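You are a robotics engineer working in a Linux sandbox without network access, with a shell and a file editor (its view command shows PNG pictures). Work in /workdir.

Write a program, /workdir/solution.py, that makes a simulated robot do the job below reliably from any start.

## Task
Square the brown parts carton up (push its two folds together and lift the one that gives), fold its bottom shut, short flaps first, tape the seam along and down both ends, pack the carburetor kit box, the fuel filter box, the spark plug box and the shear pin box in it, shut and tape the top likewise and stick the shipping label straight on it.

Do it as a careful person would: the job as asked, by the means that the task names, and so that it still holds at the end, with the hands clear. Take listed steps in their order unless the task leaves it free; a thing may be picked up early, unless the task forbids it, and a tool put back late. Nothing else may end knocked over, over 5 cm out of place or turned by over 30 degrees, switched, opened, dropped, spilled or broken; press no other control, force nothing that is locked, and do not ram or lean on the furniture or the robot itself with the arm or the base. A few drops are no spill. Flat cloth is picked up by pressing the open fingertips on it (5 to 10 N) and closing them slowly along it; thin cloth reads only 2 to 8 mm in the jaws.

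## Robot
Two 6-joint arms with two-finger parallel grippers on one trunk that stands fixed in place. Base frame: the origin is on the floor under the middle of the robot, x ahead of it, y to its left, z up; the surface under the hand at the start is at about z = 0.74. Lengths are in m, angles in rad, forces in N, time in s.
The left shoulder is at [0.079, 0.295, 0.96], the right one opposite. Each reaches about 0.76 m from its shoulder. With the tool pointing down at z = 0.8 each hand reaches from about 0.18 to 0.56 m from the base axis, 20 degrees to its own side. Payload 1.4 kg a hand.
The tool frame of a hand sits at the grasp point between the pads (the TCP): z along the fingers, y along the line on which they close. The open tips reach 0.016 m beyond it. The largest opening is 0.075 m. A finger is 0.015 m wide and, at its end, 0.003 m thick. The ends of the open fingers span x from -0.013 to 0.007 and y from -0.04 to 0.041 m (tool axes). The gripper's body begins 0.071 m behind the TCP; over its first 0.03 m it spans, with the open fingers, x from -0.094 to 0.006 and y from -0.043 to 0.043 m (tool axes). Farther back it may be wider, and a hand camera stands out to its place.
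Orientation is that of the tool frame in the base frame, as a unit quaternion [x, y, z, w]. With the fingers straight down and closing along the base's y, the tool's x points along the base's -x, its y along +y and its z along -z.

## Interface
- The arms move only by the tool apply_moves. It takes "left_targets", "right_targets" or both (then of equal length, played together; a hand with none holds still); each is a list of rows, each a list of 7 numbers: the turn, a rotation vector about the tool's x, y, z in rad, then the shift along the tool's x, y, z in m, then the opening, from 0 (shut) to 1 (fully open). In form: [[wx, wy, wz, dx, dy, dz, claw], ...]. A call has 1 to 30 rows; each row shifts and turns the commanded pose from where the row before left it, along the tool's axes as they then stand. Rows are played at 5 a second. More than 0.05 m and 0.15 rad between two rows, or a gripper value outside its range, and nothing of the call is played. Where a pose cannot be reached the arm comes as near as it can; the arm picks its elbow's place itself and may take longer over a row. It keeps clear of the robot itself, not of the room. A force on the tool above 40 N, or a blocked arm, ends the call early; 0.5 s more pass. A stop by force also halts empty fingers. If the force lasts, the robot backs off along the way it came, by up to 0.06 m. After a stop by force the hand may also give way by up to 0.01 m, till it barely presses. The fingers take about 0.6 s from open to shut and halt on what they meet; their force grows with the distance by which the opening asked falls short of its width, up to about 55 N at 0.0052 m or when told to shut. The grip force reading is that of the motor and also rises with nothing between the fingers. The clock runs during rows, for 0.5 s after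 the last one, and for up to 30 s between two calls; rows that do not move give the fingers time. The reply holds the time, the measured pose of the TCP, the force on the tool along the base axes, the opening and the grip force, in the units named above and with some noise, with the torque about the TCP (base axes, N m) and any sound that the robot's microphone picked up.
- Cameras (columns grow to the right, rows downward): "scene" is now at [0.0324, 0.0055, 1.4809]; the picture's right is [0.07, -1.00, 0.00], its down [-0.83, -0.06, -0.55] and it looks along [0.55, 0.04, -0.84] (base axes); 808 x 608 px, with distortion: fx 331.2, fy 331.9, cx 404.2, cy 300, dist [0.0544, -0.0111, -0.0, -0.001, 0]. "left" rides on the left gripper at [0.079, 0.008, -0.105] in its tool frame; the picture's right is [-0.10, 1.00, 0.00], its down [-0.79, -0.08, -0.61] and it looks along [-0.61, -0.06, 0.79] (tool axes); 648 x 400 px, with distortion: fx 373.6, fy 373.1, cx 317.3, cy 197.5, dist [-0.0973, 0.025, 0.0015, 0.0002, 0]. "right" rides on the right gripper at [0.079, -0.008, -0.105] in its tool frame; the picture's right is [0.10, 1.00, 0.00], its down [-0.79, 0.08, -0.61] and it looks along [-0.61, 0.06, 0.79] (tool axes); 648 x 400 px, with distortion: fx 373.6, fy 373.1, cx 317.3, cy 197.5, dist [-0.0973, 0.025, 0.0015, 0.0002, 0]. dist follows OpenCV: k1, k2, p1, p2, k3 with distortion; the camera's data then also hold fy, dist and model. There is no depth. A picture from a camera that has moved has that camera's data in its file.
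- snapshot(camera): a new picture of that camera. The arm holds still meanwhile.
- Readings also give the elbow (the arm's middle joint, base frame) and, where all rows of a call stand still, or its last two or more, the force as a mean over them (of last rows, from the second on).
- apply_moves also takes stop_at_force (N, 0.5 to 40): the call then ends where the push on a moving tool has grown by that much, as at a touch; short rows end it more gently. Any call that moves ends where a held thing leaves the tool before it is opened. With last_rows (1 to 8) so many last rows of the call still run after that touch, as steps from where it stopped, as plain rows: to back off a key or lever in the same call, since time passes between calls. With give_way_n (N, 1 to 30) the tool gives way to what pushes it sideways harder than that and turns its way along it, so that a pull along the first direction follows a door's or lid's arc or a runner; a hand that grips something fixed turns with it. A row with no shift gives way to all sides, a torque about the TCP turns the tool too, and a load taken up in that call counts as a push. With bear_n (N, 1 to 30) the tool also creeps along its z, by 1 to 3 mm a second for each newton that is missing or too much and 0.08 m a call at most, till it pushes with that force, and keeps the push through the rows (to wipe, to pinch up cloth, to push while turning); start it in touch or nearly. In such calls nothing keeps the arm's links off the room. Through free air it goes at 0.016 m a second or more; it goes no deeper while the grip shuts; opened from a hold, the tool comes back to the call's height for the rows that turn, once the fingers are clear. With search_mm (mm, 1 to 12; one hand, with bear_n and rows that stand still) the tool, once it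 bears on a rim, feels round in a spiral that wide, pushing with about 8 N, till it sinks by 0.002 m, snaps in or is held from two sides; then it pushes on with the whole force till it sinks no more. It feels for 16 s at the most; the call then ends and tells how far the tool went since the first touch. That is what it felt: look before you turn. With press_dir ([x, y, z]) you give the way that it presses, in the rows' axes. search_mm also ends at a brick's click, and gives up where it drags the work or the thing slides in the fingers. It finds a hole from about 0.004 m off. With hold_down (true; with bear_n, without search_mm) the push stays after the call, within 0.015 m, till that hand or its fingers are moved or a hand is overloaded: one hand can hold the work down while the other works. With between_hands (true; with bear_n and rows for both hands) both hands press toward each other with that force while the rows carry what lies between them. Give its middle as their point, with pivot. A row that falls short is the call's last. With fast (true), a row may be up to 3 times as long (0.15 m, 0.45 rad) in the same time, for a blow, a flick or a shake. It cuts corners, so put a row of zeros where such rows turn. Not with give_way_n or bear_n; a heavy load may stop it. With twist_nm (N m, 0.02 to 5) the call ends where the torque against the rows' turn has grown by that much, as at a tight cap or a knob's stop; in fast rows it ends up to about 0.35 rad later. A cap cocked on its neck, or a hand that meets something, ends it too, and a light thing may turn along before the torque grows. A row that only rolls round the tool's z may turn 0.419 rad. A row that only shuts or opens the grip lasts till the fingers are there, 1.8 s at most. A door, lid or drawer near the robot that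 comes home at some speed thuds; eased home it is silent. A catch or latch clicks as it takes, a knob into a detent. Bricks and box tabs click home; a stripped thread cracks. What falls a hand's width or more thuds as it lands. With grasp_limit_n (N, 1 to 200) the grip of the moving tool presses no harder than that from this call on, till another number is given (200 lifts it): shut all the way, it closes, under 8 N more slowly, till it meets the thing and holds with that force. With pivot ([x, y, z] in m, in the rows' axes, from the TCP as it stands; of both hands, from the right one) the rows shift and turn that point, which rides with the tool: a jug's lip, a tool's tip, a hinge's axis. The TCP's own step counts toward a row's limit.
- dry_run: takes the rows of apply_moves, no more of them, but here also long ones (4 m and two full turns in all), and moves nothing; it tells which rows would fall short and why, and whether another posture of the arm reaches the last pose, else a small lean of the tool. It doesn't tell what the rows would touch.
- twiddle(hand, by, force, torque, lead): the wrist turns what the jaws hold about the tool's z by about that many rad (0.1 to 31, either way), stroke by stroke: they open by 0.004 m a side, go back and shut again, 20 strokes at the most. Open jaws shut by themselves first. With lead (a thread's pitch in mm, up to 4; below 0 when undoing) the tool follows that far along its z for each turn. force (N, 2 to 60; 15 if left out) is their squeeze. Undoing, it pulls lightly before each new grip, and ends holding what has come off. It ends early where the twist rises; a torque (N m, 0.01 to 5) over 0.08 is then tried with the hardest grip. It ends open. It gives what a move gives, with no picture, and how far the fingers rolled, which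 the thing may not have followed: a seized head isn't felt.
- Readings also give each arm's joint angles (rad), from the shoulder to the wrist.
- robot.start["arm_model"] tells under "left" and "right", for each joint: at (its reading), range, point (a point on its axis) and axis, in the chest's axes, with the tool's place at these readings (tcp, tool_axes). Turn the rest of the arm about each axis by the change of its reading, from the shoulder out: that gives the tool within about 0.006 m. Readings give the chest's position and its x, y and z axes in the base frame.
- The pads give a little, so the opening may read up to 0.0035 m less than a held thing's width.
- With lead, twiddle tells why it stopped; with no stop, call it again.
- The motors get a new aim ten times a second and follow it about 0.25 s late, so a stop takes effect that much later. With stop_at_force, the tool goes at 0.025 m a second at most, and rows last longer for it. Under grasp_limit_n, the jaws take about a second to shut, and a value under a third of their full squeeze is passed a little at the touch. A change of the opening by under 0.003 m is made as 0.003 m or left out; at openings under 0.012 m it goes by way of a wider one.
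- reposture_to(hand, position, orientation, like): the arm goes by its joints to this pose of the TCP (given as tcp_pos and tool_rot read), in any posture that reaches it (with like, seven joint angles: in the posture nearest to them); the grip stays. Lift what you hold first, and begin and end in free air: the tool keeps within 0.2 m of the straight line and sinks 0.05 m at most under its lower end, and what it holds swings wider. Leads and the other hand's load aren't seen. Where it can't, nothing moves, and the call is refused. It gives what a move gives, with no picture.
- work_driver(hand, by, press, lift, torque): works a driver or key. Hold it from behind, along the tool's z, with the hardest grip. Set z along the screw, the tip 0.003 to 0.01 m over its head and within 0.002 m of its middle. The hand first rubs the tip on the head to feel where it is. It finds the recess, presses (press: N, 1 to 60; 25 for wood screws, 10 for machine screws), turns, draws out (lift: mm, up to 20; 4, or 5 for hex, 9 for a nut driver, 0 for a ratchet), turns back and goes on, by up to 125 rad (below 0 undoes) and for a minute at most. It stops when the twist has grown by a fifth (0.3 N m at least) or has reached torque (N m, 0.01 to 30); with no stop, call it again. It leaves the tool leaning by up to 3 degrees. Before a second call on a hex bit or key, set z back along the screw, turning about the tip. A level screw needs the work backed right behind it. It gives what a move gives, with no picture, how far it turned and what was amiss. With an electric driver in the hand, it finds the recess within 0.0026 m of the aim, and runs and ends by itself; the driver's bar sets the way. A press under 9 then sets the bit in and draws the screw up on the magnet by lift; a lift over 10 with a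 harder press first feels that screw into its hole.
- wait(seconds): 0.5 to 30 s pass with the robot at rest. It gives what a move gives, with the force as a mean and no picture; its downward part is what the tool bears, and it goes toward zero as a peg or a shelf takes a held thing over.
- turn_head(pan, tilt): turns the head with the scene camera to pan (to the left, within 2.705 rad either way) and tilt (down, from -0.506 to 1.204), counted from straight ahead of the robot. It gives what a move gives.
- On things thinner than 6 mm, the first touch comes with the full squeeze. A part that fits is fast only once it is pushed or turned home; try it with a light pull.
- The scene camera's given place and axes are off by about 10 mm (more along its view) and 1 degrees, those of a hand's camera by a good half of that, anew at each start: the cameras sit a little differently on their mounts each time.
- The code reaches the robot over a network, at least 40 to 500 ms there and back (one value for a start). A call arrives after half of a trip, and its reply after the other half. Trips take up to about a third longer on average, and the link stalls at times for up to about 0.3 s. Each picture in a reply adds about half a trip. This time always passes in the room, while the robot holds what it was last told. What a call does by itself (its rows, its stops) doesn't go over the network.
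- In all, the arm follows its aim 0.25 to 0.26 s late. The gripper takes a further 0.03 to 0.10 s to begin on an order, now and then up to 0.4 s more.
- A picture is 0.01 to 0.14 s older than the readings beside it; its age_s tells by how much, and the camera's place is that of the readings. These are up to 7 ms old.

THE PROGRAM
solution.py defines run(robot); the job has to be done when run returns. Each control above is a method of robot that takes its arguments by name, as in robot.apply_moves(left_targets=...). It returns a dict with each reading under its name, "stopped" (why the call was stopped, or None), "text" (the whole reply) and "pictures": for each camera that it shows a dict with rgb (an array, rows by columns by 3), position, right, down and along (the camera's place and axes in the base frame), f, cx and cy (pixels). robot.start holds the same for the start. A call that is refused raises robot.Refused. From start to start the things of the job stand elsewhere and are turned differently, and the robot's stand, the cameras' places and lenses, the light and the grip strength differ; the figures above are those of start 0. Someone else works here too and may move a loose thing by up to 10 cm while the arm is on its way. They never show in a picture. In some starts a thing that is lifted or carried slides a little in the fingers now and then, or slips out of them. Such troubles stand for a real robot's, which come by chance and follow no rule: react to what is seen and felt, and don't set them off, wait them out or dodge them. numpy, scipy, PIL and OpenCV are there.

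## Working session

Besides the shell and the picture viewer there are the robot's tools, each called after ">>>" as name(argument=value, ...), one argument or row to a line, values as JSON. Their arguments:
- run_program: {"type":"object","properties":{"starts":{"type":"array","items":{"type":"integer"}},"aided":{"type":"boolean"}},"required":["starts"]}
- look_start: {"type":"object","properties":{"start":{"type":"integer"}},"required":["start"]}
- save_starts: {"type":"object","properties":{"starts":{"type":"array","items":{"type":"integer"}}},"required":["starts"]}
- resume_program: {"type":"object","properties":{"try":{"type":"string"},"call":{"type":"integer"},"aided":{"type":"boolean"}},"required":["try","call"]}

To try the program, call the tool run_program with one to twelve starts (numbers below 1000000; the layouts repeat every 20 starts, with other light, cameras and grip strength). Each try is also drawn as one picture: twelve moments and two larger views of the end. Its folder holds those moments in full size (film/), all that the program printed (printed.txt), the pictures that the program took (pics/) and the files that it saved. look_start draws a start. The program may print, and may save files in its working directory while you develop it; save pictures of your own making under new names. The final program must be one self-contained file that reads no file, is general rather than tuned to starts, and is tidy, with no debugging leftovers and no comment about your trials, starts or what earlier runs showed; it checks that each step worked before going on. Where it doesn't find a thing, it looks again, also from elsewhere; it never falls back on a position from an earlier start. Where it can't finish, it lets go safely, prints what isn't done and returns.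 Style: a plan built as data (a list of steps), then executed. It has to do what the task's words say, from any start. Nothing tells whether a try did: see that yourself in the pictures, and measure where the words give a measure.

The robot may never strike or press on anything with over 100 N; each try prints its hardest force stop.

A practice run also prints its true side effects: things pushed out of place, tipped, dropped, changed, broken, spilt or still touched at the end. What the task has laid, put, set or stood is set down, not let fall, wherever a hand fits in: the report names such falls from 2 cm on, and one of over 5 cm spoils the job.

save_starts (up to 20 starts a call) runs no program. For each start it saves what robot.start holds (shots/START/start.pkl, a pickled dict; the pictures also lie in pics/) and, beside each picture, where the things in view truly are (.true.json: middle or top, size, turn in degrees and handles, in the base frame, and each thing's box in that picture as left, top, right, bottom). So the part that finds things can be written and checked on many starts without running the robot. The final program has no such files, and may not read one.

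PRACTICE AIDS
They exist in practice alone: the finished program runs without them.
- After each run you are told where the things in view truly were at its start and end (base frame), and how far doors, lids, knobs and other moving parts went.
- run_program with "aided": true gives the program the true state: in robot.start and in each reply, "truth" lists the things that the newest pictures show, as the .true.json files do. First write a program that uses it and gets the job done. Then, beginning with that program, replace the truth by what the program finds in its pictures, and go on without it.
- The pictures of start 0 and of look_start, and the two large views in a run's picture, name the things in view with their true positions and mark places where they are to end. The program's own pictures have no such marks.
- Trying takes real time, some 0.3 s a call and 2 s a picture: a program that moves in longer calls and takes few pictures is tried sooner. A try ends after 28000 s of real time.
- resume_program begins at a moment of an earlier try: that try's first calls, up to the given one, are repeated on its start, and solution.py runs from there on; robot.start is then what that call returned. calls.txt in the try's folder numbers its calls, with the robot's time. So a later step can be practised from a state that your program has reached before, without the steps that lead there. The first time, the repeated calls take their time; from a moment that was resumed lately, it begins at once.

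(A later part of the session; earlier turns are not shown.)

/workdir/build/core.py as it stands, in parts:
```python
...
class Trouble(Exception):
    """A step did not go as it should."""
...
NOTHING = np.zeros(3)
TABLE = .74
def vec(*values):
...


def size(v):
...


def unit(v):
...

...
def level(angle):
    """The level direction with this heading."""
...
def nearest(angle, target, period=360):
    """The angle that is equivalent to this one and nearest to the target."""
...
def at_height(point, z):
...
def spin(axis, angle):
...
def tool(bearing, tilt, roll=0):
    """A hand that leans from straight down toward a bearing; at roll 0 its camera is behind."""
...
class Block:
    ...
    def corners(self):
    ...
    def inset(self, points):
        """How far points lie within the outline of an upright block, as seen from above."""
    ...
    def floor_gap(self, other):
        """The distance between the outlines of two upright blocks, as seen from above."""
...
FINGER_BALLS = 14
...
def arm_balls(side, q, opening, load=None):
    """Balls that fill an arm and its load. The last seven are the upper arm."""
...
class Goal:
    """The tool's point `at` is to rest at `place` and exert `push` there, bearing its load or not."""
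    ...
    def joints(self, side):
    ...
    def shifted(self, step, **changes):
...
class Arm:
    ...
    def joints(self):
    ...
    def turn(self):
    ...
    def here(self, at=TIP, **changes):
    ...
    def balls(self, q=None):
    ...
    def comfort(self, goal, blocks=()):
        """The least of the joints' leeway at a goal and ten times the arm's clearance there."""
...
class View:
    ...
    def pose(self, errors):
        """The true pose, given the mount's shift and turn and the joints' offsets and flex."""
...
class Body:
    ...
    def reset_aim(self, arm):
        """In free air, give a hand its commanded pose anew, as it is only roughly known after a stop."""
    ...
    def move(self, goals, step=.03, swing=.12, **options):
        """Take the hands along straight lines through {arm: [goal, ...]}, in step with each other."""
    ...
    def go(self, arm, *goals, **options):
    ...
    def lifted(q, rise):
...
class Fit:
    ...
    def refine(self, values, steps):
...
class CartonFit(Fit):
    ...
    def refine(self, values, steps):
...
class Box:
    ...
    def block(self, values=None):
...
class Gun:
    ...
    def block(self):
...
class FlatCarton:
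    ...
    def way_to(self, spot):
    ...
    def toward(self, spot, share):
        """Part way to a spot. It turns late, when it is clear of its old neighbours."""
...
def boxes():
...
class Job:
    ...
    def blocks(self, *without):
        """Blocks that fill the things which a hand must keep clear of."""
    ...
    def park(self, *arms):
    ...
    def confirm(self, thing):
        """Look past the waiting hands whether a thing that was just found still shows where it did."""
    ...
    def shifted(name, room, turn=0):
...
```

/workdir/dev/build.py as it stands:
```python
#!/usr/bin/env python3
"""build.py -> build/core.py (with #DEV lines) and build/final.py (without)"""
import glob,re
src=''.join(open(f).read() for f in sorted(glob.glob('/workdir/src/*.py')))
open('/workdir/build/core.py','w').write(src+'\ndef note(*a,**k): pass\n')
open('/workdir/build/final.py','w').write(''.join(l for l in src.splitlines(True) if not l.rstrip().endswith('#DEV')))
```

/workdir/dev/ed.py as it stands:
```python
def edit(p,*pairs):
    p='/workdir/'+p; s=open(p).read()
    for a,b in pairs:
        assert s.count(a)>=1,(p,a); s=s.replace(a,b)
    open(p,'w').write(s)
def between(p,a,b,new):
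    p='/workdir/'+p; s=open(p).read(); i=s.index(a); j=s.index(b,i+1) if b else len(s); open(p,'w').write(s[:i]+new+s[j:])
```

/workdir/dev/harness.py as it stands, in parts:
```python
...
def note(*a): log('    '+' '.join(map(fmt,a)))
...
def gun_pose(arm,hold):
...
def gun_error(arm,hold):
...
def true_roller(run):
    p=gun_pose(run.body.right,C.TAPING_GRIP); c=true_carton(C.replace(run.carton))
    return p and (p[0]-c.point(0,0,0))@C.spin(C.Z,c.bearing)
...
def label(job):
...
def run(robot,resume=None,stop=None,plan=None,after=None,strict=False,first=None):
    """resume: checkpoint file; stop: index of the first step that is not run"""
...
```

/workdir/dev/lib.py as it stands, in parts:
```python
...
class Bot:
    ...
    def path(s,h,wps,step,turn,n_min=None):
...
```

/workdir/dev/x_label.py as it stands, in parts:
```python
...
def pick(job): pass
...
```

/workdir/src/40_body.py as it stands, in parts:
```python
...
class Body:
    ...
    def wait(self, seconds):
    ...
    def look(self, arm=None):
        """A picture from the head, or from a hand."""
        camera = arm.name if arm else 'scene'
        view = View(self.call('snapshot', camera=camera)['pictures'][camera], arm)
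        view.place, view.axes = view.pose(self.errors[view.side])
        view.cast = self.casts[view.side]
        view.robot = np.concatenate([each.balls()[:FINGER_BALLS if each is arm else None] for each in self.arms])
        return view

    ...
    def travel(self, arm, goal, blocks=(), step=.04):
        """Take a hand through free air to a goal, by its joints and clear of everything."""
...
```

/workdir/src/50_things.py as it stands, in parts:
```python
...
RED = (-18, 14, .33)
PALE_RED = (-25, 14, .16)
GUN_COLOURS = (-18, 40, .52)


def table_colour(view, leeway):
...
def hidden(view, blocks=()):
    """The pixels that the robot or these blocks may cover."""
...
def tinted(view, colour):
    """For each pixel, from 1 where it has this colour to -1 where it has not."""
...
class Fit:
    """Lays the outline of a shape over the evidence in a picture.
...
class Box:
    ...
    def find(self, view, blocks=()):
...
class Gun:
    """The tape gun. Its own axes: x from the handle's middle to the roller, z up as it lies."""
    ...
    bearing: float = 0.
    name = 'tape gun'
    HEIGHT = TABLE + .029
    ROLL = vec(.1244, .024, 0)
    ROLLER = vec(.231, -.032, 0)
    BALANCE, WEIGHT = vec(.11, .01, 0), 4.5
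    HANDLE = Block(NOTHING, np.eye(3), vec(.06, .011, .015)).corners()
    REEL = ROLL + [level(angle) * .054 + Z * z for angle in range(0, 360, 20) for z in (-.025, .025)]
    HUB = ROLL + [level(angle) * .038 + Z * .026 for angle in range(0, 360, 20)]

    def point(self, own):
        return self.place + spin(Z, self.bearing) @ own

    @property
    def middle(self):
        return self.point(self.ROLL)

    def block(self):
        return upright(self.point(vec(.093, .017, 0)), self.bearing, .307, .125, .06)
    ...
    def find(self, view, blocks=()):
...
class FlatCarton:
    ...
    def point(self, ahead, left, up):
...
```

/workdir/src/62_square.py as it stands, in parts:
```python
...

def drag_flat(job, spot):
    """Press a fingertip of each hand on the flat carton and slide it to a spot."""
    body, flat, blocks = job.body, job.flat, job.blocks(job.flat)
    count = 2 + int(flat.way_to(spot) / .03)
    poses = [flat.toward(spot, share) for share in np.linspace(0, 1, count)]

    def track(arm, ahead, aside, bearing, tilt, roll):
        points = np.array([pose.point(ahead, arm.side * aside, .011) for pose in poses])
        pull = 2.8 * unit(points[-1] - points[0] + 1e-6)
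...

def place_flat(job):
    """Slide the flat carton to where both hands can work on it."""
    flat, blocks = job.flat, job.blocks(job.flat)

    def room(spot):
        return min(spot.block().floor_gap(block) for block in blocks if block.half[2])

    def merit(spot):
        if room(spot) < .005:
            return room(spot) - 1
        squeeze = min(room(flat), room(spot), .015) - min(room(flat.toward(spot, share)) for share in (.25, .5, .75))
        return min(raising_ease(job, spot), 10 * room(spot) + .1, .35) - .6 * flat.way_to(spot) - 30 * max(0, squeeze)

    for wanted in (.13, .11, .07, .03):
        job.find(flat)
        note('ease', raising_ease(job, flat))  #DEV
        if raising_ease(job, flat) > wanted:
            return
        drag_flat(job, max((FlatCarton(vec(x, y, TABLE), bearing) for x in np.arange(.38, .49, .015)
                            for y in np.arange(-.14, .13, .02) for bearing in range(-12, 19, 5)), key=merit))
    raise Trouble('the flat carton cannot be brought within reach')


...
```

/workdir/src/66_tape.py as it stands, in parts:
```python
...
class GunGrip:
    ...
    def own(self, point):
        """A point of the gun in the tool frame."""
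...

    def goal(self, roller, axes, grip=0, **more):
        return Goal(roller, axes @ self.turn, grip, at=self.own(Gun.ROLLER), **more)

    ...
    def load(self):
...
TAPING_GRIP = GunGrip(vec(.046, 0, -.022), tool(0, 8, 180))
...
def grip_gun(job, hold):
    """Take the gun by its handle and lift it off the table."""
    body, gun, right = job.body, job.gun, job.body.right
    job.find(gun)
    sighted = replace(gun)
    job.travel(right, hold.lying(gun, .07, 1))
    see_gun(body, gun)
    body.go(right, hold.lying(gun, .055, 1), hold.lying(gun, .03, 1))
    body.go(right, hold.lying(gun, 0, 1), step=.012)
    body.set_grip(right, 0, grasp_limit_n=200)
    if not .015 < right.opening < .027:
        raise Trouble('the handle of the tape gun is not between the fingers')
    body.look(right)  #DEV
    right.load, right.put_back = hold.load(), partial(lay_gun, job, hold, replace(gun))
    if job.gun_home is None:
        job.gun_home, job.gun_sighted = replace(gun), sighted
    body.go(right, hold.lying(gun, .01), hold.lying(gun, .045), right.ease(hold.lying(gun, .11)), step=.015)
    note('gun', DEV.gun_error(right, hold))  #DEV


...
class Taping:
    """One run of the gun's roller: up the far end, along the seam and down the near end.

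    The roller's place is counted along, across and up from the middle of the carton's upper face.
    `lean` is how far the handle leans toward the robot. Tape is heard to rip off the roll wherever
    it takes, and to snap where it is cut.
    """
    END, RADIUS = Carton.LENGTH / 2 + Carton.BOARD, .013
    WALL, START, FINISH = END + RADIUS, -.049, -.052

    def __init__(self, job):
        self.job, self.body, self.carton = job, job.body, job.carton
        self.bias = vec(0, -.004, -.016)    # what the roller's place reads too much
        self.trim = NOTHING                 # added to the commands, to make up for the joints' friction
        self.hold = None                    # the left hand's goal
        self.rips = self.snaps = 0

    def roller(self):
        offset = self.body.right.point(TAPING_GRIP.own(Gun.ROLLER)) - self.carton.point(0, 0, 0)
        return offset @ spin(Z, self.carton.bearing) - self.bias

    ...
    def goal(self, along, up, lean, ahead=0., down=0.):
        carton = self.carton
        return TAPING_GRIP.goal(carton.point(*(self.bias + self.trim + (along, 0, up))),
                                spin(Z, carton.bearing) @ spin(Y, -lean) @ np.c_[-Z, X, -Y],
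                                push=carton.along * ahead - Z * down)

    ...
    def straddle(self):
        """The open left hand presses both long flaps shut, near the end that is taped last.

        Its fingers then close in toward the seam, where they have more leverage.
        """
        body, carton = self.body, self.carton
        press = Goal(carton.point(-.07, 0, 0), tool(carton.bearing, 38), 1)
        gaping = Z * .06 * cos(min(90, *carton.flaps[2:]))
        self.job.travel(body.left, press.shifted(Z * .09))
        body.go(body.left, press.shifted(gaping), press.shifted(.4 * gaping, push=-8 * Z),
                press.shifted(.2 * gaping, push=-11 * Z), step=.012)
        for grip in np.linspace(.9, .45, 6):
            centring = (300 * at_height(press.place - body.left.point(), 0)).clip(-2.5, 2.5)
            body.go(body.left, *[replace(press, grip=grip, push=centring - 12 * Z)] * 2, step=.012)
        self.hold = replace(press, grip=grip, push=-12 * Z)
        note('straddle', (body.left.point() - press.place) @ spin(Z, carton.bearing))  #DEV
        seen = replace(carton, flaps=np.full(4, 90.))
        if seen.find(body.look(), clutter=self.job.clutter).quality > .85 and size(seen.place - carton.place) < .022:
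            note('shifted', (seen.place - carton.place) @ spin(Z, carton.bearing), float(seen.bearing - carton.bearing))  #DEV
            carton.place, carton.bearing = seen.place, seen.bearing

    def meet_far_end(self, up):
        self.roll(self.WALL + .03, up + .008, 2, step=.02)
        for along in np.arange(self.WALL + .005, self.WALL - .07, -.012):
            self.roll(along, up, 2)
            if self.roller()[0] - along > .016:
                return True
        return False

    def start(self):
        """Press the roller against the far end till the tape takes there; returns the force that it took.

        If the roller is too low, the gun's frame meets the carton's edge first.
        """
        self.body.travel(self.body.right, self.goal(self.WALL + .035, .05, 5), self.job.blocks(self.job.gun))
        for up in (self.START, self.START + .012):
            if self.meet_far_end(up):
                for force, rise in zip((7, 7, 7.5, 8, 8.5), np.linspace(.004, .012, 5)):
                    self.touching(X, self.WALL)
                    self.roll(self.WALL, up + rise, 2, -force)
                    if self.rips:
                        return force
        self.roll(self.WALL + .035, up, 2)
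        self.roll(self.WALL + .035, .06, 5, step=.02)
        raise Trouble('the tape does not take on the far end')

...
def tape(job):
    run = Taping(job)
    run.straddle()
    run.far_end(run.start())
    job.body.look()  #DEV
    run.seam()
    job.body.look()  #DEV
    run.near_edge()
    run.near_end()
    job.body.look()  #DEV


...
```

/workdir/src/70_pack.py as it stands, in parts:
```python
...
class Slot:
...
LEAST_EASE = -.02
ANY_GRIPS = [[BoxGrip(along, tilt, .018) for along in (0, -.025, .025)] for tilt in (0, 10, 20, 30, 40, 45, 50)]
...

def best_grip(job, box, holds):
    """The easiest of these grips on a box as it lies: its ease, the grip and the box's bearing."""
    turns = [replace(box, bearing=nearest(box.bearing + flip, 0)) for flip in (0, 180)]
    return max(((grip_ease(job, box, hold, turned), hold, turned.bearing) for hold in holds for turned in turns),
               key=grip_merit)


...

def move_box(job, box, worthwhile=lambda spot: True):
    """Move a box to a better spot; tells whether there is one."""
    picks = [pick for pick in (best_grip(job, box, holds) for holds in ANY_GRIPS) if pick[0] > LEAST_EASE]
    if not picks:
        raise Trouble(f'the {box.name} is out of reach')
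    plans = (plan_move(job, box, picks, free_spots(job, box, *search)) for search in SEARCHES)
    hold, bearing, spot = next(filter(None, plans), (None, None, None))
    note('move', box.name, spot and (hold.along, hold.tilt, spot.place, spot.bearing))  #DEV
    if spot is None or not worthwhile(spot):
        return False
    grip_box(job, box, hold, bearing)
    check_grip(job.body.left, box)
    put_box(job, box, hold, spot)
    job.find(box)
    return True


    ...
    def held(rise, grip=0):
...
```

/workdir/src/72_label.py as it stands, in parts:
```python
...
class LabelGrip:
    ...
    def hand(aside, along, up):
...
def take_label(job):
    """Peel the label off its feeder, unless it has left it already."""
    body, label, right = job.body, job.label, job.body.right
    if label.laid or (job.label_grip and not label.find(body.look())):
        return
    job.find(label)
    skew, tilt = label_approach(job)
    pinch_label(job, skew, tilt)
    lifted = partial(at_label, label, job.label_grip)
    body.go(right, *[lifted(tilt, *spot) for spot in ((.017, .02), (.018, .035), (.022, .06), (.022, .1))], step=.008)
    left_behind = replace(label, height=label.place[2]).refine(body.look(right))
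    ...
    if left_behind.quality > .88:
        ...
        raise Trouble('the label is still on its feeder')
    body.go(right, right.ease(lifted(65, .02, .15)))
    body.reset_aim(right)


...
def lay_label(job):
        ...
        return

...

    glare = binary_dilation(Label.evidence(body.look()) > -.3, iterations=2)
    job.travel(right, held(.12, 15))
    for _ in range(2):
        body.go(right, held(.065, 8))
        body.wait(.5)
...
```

View /workdir/pics/a.png

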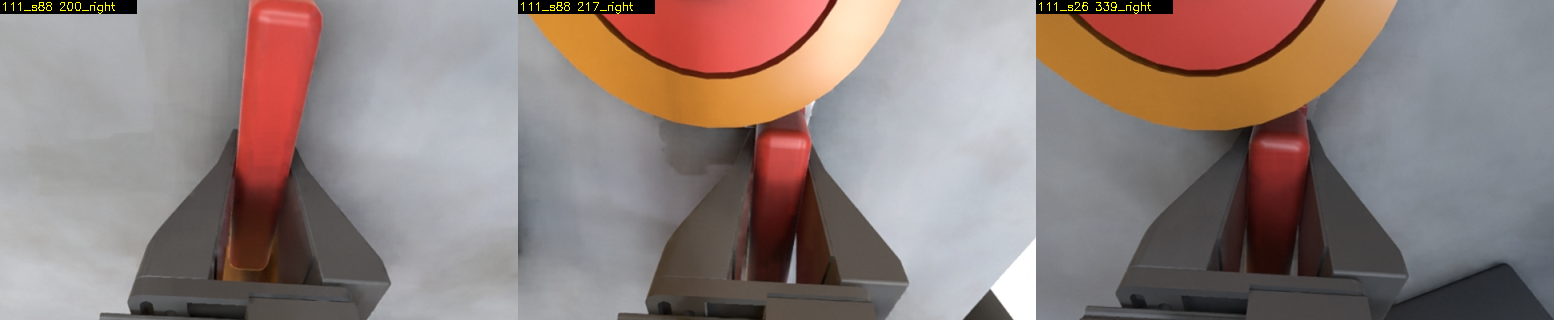

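```bash
cd /workdir; cat > /tmp/e1.py <<'E'
from ed import *
edit('src/50_things.py',
("GUN_COLOURS = (-18, 40, .52)\n","GUN_COLOURS = (-18, 40, .52)\nPALE_GUN_COLOURS = (-18, 39, .37)\n"),
("""    HUB = ROLL + [level(angle) * .038 + Z * .026 for angle in range(0, 360, 20)]
""","""    HUB = ROLL + [level(angle) * .038 + Z * .026 for angle in range(0, 360, 20)]
    LOOSE_TAPE = np.array([(x, y, z) for x, y in ((.15, .05), (.243, -.032), (.231, -.044)) for z in (-.024, .024)])
"""))
edit('src/40_body.py',
("""        view.robot = np.concatenate([each.balls()[:FINGER_BALLS if each is arm else None] for each in self.arms])
""","""        view.robot = np.concatenate([arm_balls(each.side, each.joints(), each.opening)[:FINGER_BALLS if each is arm else None]
                                     for each in self.arms])
"""))
edit('src/66_tape.py',
("""    def goal(self, roller, axes, grip=0, **more):
""",'''    def drooped(self, angle):
        """The grip after the gun's head has sunk by this angle about the fingertips."""
        return replace(self, turn=spin(Y, -angle) @ self.turn)

    def goal(self, roller, axes, grip=0, **more):
'''),
("""    body.look(right)  #DEV
    right.load, right.put_back = hold.load()""","""    before = tinted(body.look(right), PALE_RED) > 0
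    right.load, right.put_back = hold.load()"""),
("""    note('gun', DEV.gun_error(right, hold))  #DEV
""","""    after = tinted(body.look(right), PALE_RED) > 0
    note('gun', DEV.gun_error(right, hold), round(100 * (before & after).sum() / (before | after).sum()))  #DEV
    if (before & after).sum() < .6 * (before | after).sum():
        raise Trouble('the tape gun has turned in the fingers')
"""),
("""        self.bias = vec(0, -.004, -.016)    # what""","""        self.grip = TAPING_GRIP
        self.bias = vec(0, -.004, -.016)    # what"""),
("""        offset = self.body.right.point(TAPING_GRIP.own(Gun.ROLLER)) - self""","""        offset = self.body.right.point(self.grip.own(Gun.ROLLER)) - self"""),
("""        return TAPING_GRIP.goal(carton.point(*(self.bias + self.trim + (along, 0, up))),
                                spin(Z, carton.bearing) @ spin(Y, -lean) @ np.c_[-Z, X, -Y],
                                push=carton.along * ahead - Z * down)""",
"""        return self.grip.goal(carton.point(*(self.bias + self.trim + (along, 0, up))),
                              spin(Z, carton.bearing) @ spin(Y, -lean) @ np.c_[-Z, X, -Y],
                              push=carton.along * ahead - Z * down)"""),
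("""        seen = replace(carton, flaps=np.full(4, 90.))
        if seen.find(body.look(), clutter=self.job.clutter).quality > .85 and size(seen.place - carton.place) < .022:
""","""        seen, self.job.view = replace(carton, flaps=np.full(4, 90.)), body.look()
        if seen.find(self.job.view, clutter=self.job.clutter).quality > .85 and size(seen.place - carton.place) < .022:
"""),
("""    def meet_far_end(self, up):
""",'''    def sight(self):
        """Bring the gun behind the carton, and see from the head how it truly hangs in the fingers."""
        body, right, carton = self.body, self.body.right, self.carton
        body.travel(right, self.goal(self.WALL + .035, .05, 5), self.job.blocks(self.job.gun))
        body.wait(.5)
        view, background = body.look(), binary_dilation(tinted(self.job.view, PALE_GUN_COLOURS) > 0)
        evidence = np.maximum(tinted(view, RED), np.minimum(tinted(view, PALE_GUN_COLOURS), ~background))

        def shape(values):
            grip, shift = self.grip.drooped(values[0]), spin(Z, carton.bearing) @ (Y * values[1] - self.bias)
            return [right.point(NOTHING) + shift + grip.own(solid) @ right.turn().T
                    for solid in (Gun.HANDLE, Gun.REEL, Gun.LOOSE_TAPE)]

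        fit = Fit(view, evidence, shape, [(droop, 0) for droop in (0, -6, 6, 12, 20)], (3, .006), hidden(view))
        droop, aside = fit.values
        note('sight', float(droop), float(aside), round(fit.cover * 100), round(fit.spill * 100), round(fit.seen * 100), self.roller(), DEV.true_roller(self))  #DEV
        if abs(droop) > 13 or abs(aside) > .025:
            raise Trouble('the tape gun has turned in the fingers')
        self.grip = self.grip.drooped(droop)
        self.bias = self.bias - Y * (aside - self.SIDESTEP)

    def meet_far_end(self, up):
'''),
("""        self.body.travel(self.body.right, self.goal(self.WALL + .035, .05, 5), self.job.blocks(self.job.gun))
        for up""","""        for up"""),
("""-.049, -.052
""","""-.049, -.052
    SIDESTEP = .006     # once it presses, the roller runs this much to the right of where it was seen
"""),
("""    run.straddle()
""","""    run.straddle()
    run.sight()
"""))
edit('dev/harness.py',("p=gun_pose(run.body.right,C.TAPING_GRIP)","p=gun_pose(run.body.right,run.grip)"))
E
dev/py /tmp/e1.py; python3 dev/build.py; grep -n "== 31" -A42 runs/111_start66/log.txt | cut -c1-200 | head -90
```

```text
1678:== 31 take the label (call 1101, t 1816)
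1679-#1102 look scene | C[426,92,795]y11t90
1680-    find shipping label ([219,-477,815] -57.0 99 98)
1681-#1103 R 166,-433,889 e-2,3,-1 o34   | C[426,92,795]y11t90
1682-#1104 wait   | C[426,92,795]y11t90
1683-#1105 look right | C[426,92,795]y11t90
1684-    label -20 32 [-4,-3,-6] 2.1 93
1685-    label first 0 3m 140m
1686-#1106 R 179,-433,876 e-7,2,-4 o34   | C[426,92,795]y11t90
1687-#1107 R 184,-432,818 e-2,3,-1 o34   | C[426,92,795]y11t90 lw87
1688-    GAP r body7
1689-    miss [2,-3,1]
1690-#1108 R 189,-438,810 e-1,3,-1 o34   | C[426,92,795]y11t90 lw87
1691-    miss [0,-2,1]
1692-#1109 R 187,-442,811 e-4,3,-1 o34   | C[426,92,795]y11t90
1693-    miss [4,-1,0]
1694-#1110 look right | C[426,92,795]y11t90
1695-#1111 R 188,-448,836 e-2,-2,21 o0 stopped in row 1 (right hand): the force on the tool passed its limit at 47 N (the reading  | C[426,92,795]y11t90
1696-#1112 look right | C[426,92,795]y11t90
1697-#1113 R 189,-448,895 e-6,2,-12 o0   | C[426,92,795]y11t90
1698-#1114 look right | C[426,92,795]y11t90
1699-    left behind 0 (true [-314,-433,9] -69 53 )
1700-#1115 R 191,-450,945 e-3,-1,-12 o0   | C[426,92,795]y11t90
1701-    GAP r body0
1702-  print: Trying to take the label: the robot refused a move (it found no way there; nothing moved).
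1703-TROUBLE 31 Trouble('the robot refused a move (it found no way there; nothing moved)')
1704-  @ call:560 < mycall:92 < reset_aim:615 < take_label:2539 < carry_out:2709
1705-#1117 look scene | C[426,92,795]y11t90
1706-#1118 L 252,500,1110 e-2,-1,-1 o75   | C[426,92,795]y11t90
1707-#1119 R 188,-456,1007 e-4,-6,-15 o0   | C[426,92,795]y11t90
1708-#1120 reposture_to   | C[426,92,795]y11t90
1709-#1121 L 254,501,1032 e-5,1,2 o75   | C[426,92,795]y11t90
1710-#1122 R 257,-498,1027 e-3,2,-3 o0   | C[426,92,795]y11t90
1711-#1123 wait   | C[426,92,795]y11t90
1712:== 31 take the label (call 1123, t 1841)
1713-#1124 look scene | C[426,92,795]y11t90
1714-#1125 look scene | C[426,92,795]y11t90
1715-    find shipping label None
1716-#1126 turn_head   | C[426,92,795]y11t90
1717-#1127 look scene | C[426,92,795]y11t90
1718-    find shipping label None
1719-#1128 turn_head   | C[426,92,795]y11t90
1720-#1129 look scene | C[426,92,795]y11t90
1721-    find shipping label None
1722-#1130 turn_head   | C[426,92,795]y11t90
1723-#1131 R 567,-1,1137 e-2,-1,-3 o0   | C[444,17,795]y11t90 bbf90 btf90 ftf90 ltf90 lw87 rbf90 rtf91
1724-#1132 look scene | C[444,17,795]y11t90 bbf90 btf90 ftf90 ltf90 lw87 rbf90 rtf91
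1725-#1133 R 262,-502,1030 e2,-1,0 o0   | C[426,92,795]y11t90
1726-    find shipping label None
1727-#1134 turn_head   | C[426,92,795]y11t90
1728-#1135 L 569,5,1134 e-1,4,-5 o75   | C[444,17,795]y11t90 btf90 ftf90 ltf90 rbf90 rtf91
1729-#1136 look scene | C[444,17,795]y11t90 btf90 ftf90 ltf90 lw87 rbf90 rtf91
1730-#1137 L 257,503,1031 e-3,2,0 o75   | C[426,92,795]y11t90
1731-    find shipping label ([534,-329,815] 43.5 85 84)
1732-#1138 turn_head   | C[426,92,795]y11t90
1733-#1139 R 503,-388,893 e0,-1,3 o34   | C[444,17,795]y11t90 bbf90 btf90 ltf90 lw87 rtf91
1734-#1140 wait   | C[444,17,795]y11t90 bbf90 btf90 ltf90 lw87 rtf91
1735-#1141 look right | C[444,17,795]y11t90 bbf90 btf90 ltf90 lw87 rtf91
1736-    label -20 70 [-13,-68,56] 6.2 61
1737-  print: Trying to take the label: the label is not where it was.
1738-TROUBLE 31 Trouble('the label is not where it was')
1739-  @ pinch_label:2505 < take_label:2530 < carry_out:2709
1740-#1142 look scene | C[444,17,795]y11t90 bbf90 btf90 ltf90 lw87 rtf91
1741-#1143 L 253,503,1110 e-3,0,-1 o75   | C[444,17,795]y11t90 bbf90 btf90 ltf90 lw87 rtf91
1742-#1144 R 502,-387,966 e-1,-1,-7 o34   | C[444,17,795]y11t90 bbf90 btf90 ltf90 lw87 rtf91
1743-#1145 L 255,501,1030 e-5,1,1 o75   | C[444,17,795]y11t90 bbf90 btf90 ltf90 lw87 rtf91
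1744-#1146 R 260,-501,1025 e0,-1,-5 o0   | C[426,92,795]y11t90
1745-#1147 wait   | C[426,92,795]y11t90
1746:== 31 take the label (call 1147, t 1886)
1747-#1148 look scene | C[426,92,795]y11t90
1748-#1149 wait   | C[426,92,795]y11t90
1749-== 32 lay the label on the carton (call 1149, t 1888)
1750-#1150 look scene | C[426,92,795]y11t90
1751-#1151 R 402,37,972 e1,-1,2 o0   | C[444,17,795]y11t90 bbf90 btf90 fbf90 ftf90 ltf90 lw87 rtf91
1752-#1152 R 404,39,918 e2,1,3 o0   | C[444,17,795]y11t90 bbf90 btf90 fbf90 ftf90 ltf90 lw87 rtf91
1753-#1153 wait   | C[444,17,795]y11t90 bbf90 btf90 fbf90 ftf90 ltf90 lw87 rtf91
1754-#1154 look scene | C[444,17,795]y11t90 bbf90 btf90 fbf90 ftf90 ltf90 lw87 rtf91
1755-    held [-28.7,15.2] [-5,-1] 100 90 (true [20,42,48] 9 23 )
1756-#1155 R 382,31,913 e1,-2,-2 o0   | C[444,17,795]y11t90 bbf90 btf90 fbf90 ftf90 ltf90 lw87 rtf91
1757-#1156 wait   | C[444,17,795]y11t90 bbf90 btf90 fbf90 ftf90 ltf90 lw87 rtf91
1758-#1157 look scene | C[444,17,795]y11t90 bbf90 btf90 fbf90 ftf90 rbf90 rtf91
1759-    held [-29.3,13.1] [-1,-2] 100 91 (true [-2,30,43] 1 23 )
1760-#1158 R 385,35,914 e-1,2,5 o0   | C[444,17,795]y11t90 bbf90 btf90 fbf90 ftf90 rbf90 rtf91
1761-    miss [1,-2,-5]
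1762-#1159 R 386,34,901 e-1,2,3 o0   | C[444,17,795]y11t90 bbf90 btf90 fbf90 ftf90 rbf90 rtf91
1763-    miss [0,-1,-1]
1764-#1160 R 382,32,886 e-1,2,3 o0   | C[444,17,795]y11t90 bbf90 btf90 fbf90 ftf90 rbf90 rtf91
1765-    miss [0,0,0]
1766-#1161 R 379,31,866 e1,1,8 o0   | C[444,17,795]y11t90 bbf90 btf90 fbf90 ftf90 rbf90 rtf91
1767-#1162 look scene | C[444,17,795]y11t90 bbf90 btf90 fbf90 ftf90 rbf90 rtf91
```

```bash
cd /workdir; cat > /tmp/e1.py <<'E'
from ed import *
between('src/62_square.py','def drag_flat(job, spot):','def place_flat(job):','''def drag_track(arm, points, blocks):
    """The ease and the goals for a fingertip that presses along these points. It only grips up to a tilt of 30."""
    pull = 2.8 * unit(points[-1] - points[0] + 1e-6)
    turns = [tool(-arm.side * bearing, tilt, -arm.side * roll) for bearing, tilt, roll in (
        (0, 10, 0), (20, 20, 0), (20, 30, 0), (50, 30, 0), (50, 30, 85), (80, 30, 85))]
    tracks = [[Goal(point, turn, 0, pull - 8 * Z) for point in points] for turn in turns]
    return easiest((min(.3, *(arm.comfort(goal, blocks) for goal in (goals[0], goals[-1]))), goals) for goals in tracks)


def easiest(choices):
    return max(choices, key=lambda choice: choice[0])


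def drag(job, thing, tracks):
    """Press fingertips on a thing and slide it along {arm: [goal, ...]}."""
    body = job.body
    for arm, goals in tracks.items():
        job.travel(arm, goals[0].shifted(Z * .04, push=NOTHING))
    job.confirm(thing)
    body.move({arm: [replace(goals[0], push=push) for push in (NOTHING, -8 * Z)] for arm, goals in tracks.items()}, step=.01)
    lag = dict.fromkeys(tracks, NOTHING)
    for k in [*range(1, max(map(len, tracks.values()))), -1]:
        body.move({arm: [goals[k].shifted(lag[arm])] for arm, goals in tracks.items()}, step=.01)
        misses = {arm: goals[k].place - arm.point() for arm, goals in tracks.items()}
        if any(size(miss) > .03 or miss[2] > .011 for miss in misses.values()):
            break
        lag = {arm: (lag[arm] + .6 * at_height(miss, 0)).clip(-.02, .02) for arm, miss in misses.items()}
    body.move({arm: [arm.here(), arm.here().shifted(Z * .05)] for arm in tracks}, step=.015)


def drag_flat(job, spot):
    """Slide the flat carton to a spot, under a fingertip of each hand."""
    arms, flat, blocks = job.body.arms, job.flat, job.blocks(job.flat)
    poses = [flat.toward(spot, share) for share in np.linspace(0, 1, 2 + int(flat.way_to(spot) / .03))]

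    def both(ahead):
        eases, tracks = zip(*[easiest(drag_track(arm, [pose.point(ahead, arm.side * aside, .011) for pose in poses], blocks)
                                      for aside in (.085, .12, .06)) for arm in arms])
        return min(eases), dict(zip(arms, tracks))

    ease, tracks = easiest(map(both, (0, .04, -.04, .09, -.085)))
    note('drag', spot.place, float(spot.bearing), ease)  #DEV
    drag(job, flat, tracks)
    flat.place, flat.bearing = spot.place, spot.bearing
    job.park()


''')
edit('src/70_pack.py',
('''def move_box(job, box, worthwhile=lambda spot: True):
    """Move a box to a better spot; tells whether there is one."""
    picks = [pick for pick in (best_grip(job, box, holds) for holds in ANY_GRIPS) if pick[0] > LEAST_EASE]
    if not picks:
''','''def drag_box(job, box):
    """Slide a box that cannot be gripped as it lies to where it can, under a fingertip."""
    blocks = [block for block in job.blocks(box) if block.half[2]]

    def moved(step):
        return replace(box, place=box.place + step)

    def room(step):
        return min(moved(step).block().floor_gap(block) for block in blocks)

    def merit(step):
        squeeze = min(room(NOTHING), .01) - min(room(step * share) for share in (.25, .5, .75, 1))
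        ease = best_grip(job, moved(step), [holds[0] for holds in ANY_GRIPS[::2]], box)[0]
        return min(ease, 10 * job.table.inset(moved(step).block().corners())) - size(step) - 30 * max(0, squeeze)

    step = max((level(angle) * distance for angle in range(60, 300, 20) for distance in (.04, .07, .11)), key=merit)
    points = [at_height(box.place + step * share, TABLE + box.measures[2] + .002) for share in np.linspace(0, 1, 5)]
    ease, track, arm = easiest((*drag_track(arm, points, blocks), arm) for arm in job.body.arms)
    note('drag box', step, merit(step), arm.name, ease)  #DEV
    if ease > LEAST_EASE:
        drag(job, box, {arm: track})
        box.place = box.place + step
        job.park(arm)
        job.find(box)


def move_box(job, box, worthwhile=lambda spot: True):
    """Move a box to a better spot; tells whether there is one."""
    def possible_grips():
        return [pick for pick in (best_grip(job, box, holds) for holds in ANY_GRIPS) if pick[0] > LEAST_EASE]

    if not possible_grips():
        drag_box(job, box)
    picks = possible_grips()
    if not picks:
'''))
edit('src/70_pack.py',
("""        ease = best_grip(job, moved(step), [holds[0] for holds in ANY_GRIPS[::2]], box)[0]
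""","""        ease = best_grip(job, box, [holds[0] for holds in ANY_GRIPS[::2]], step)[0]
"""),
('''def best_grip(job, box, holds):
    """The easiest of these grips on a box as it lies: its ease, the grip and the box's bearing."""
    turns = [replace(box, bearing=nearest(box.bearing + flip, 0)) for flip in (0, 180)]
''','''def best_grip(job, box, holds, step=NOTHING):
    """The easiest of these grips on a box as it lies, or a step from there: its ease, the grip and the box's bearing."""
    turns = [replace(box, place=box.place + step, bearing=nearest(box.bearing + flip, 0)) for flip in (0, 180)]
'''))
edit('src/72_label.py',
("""(job.label_grip and not label.find(body.look())):""","""(job.label_grip and replace(label).refine(body.look()).quality < .85):"""),
("""    body.go(right, right.ease(lifted(65, .02, .15)))
    body.reset_aim(right)
""","""    body.go(right, right.ease(lifted(65, .02, .15)))
"""),
("""    job.travel(right, held(.12, 15))
""","""    job.travel(right, held(.12, 15))
    body.reset_aim(right)
"""))
E
dev/py /tmp/e1.py; python3 dev/build.py; cat > /tmp/t80.py <<'E'
import sys,glob,pickle,time
sys.path.insert(0,'/workdir/dev')
import harness as H, numpy as np
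C=H.C; C.note=lambda *a:print(*map(H.fmt,a))
ck=sorted(glob.glob('/workdir/runs/111_start80/ck01_*.pkl'),key=lambda f:int(f.split('_')[-1][:-4]))[-1]
job,k,n,T=pickle.load(open(ck,'rb'))
for b in job.boxes: print(b.name,b.place,b.bearing)
C.drag=lambda job,box,tracks:print([ (a.name,[g.place for g in t],t[0].turn[:,2]) for a,t in tracks.items()])
job.park=lambda *a:0; job.find=lambda *a:0
t=time.time(); C.drag_box(job,job.boxes[2]); print(time.time()-t)
E
python3 /tmp/t80.py; cat dev/stub.py
```

```text
carburetor kit box [0.5  0.32 0.74] 158.75966242586915
fuel filter box [0.474 0.446 0.74 ] 159.5432828458967
spark plug box [0.592 0.08  0.74 ] 86.89813581524925
shear pin box [0.346 0.397 0.74 ] 144.88398106583068
drag box [-12,69,0] 180m left 300m
[('left', [array([0.592, 0.08 , 0.768]), array([0.589, 0.097, 0.768]), array([0.586, 0.114, 0.768]), array([0.583, 0.131, 0.768]), array([0.58 , 0.149, 0.768])], array([ 0.47 , -0.171, -0.866]))]
0.9107673168182373
import sys; sys.path.insert(0,'/workdir/dev'); import harness
def run(robot): harness.run(robot)
```

```bash
cd /workdir; cp dev/stub.py solution.py
```

```text
(no output)
```

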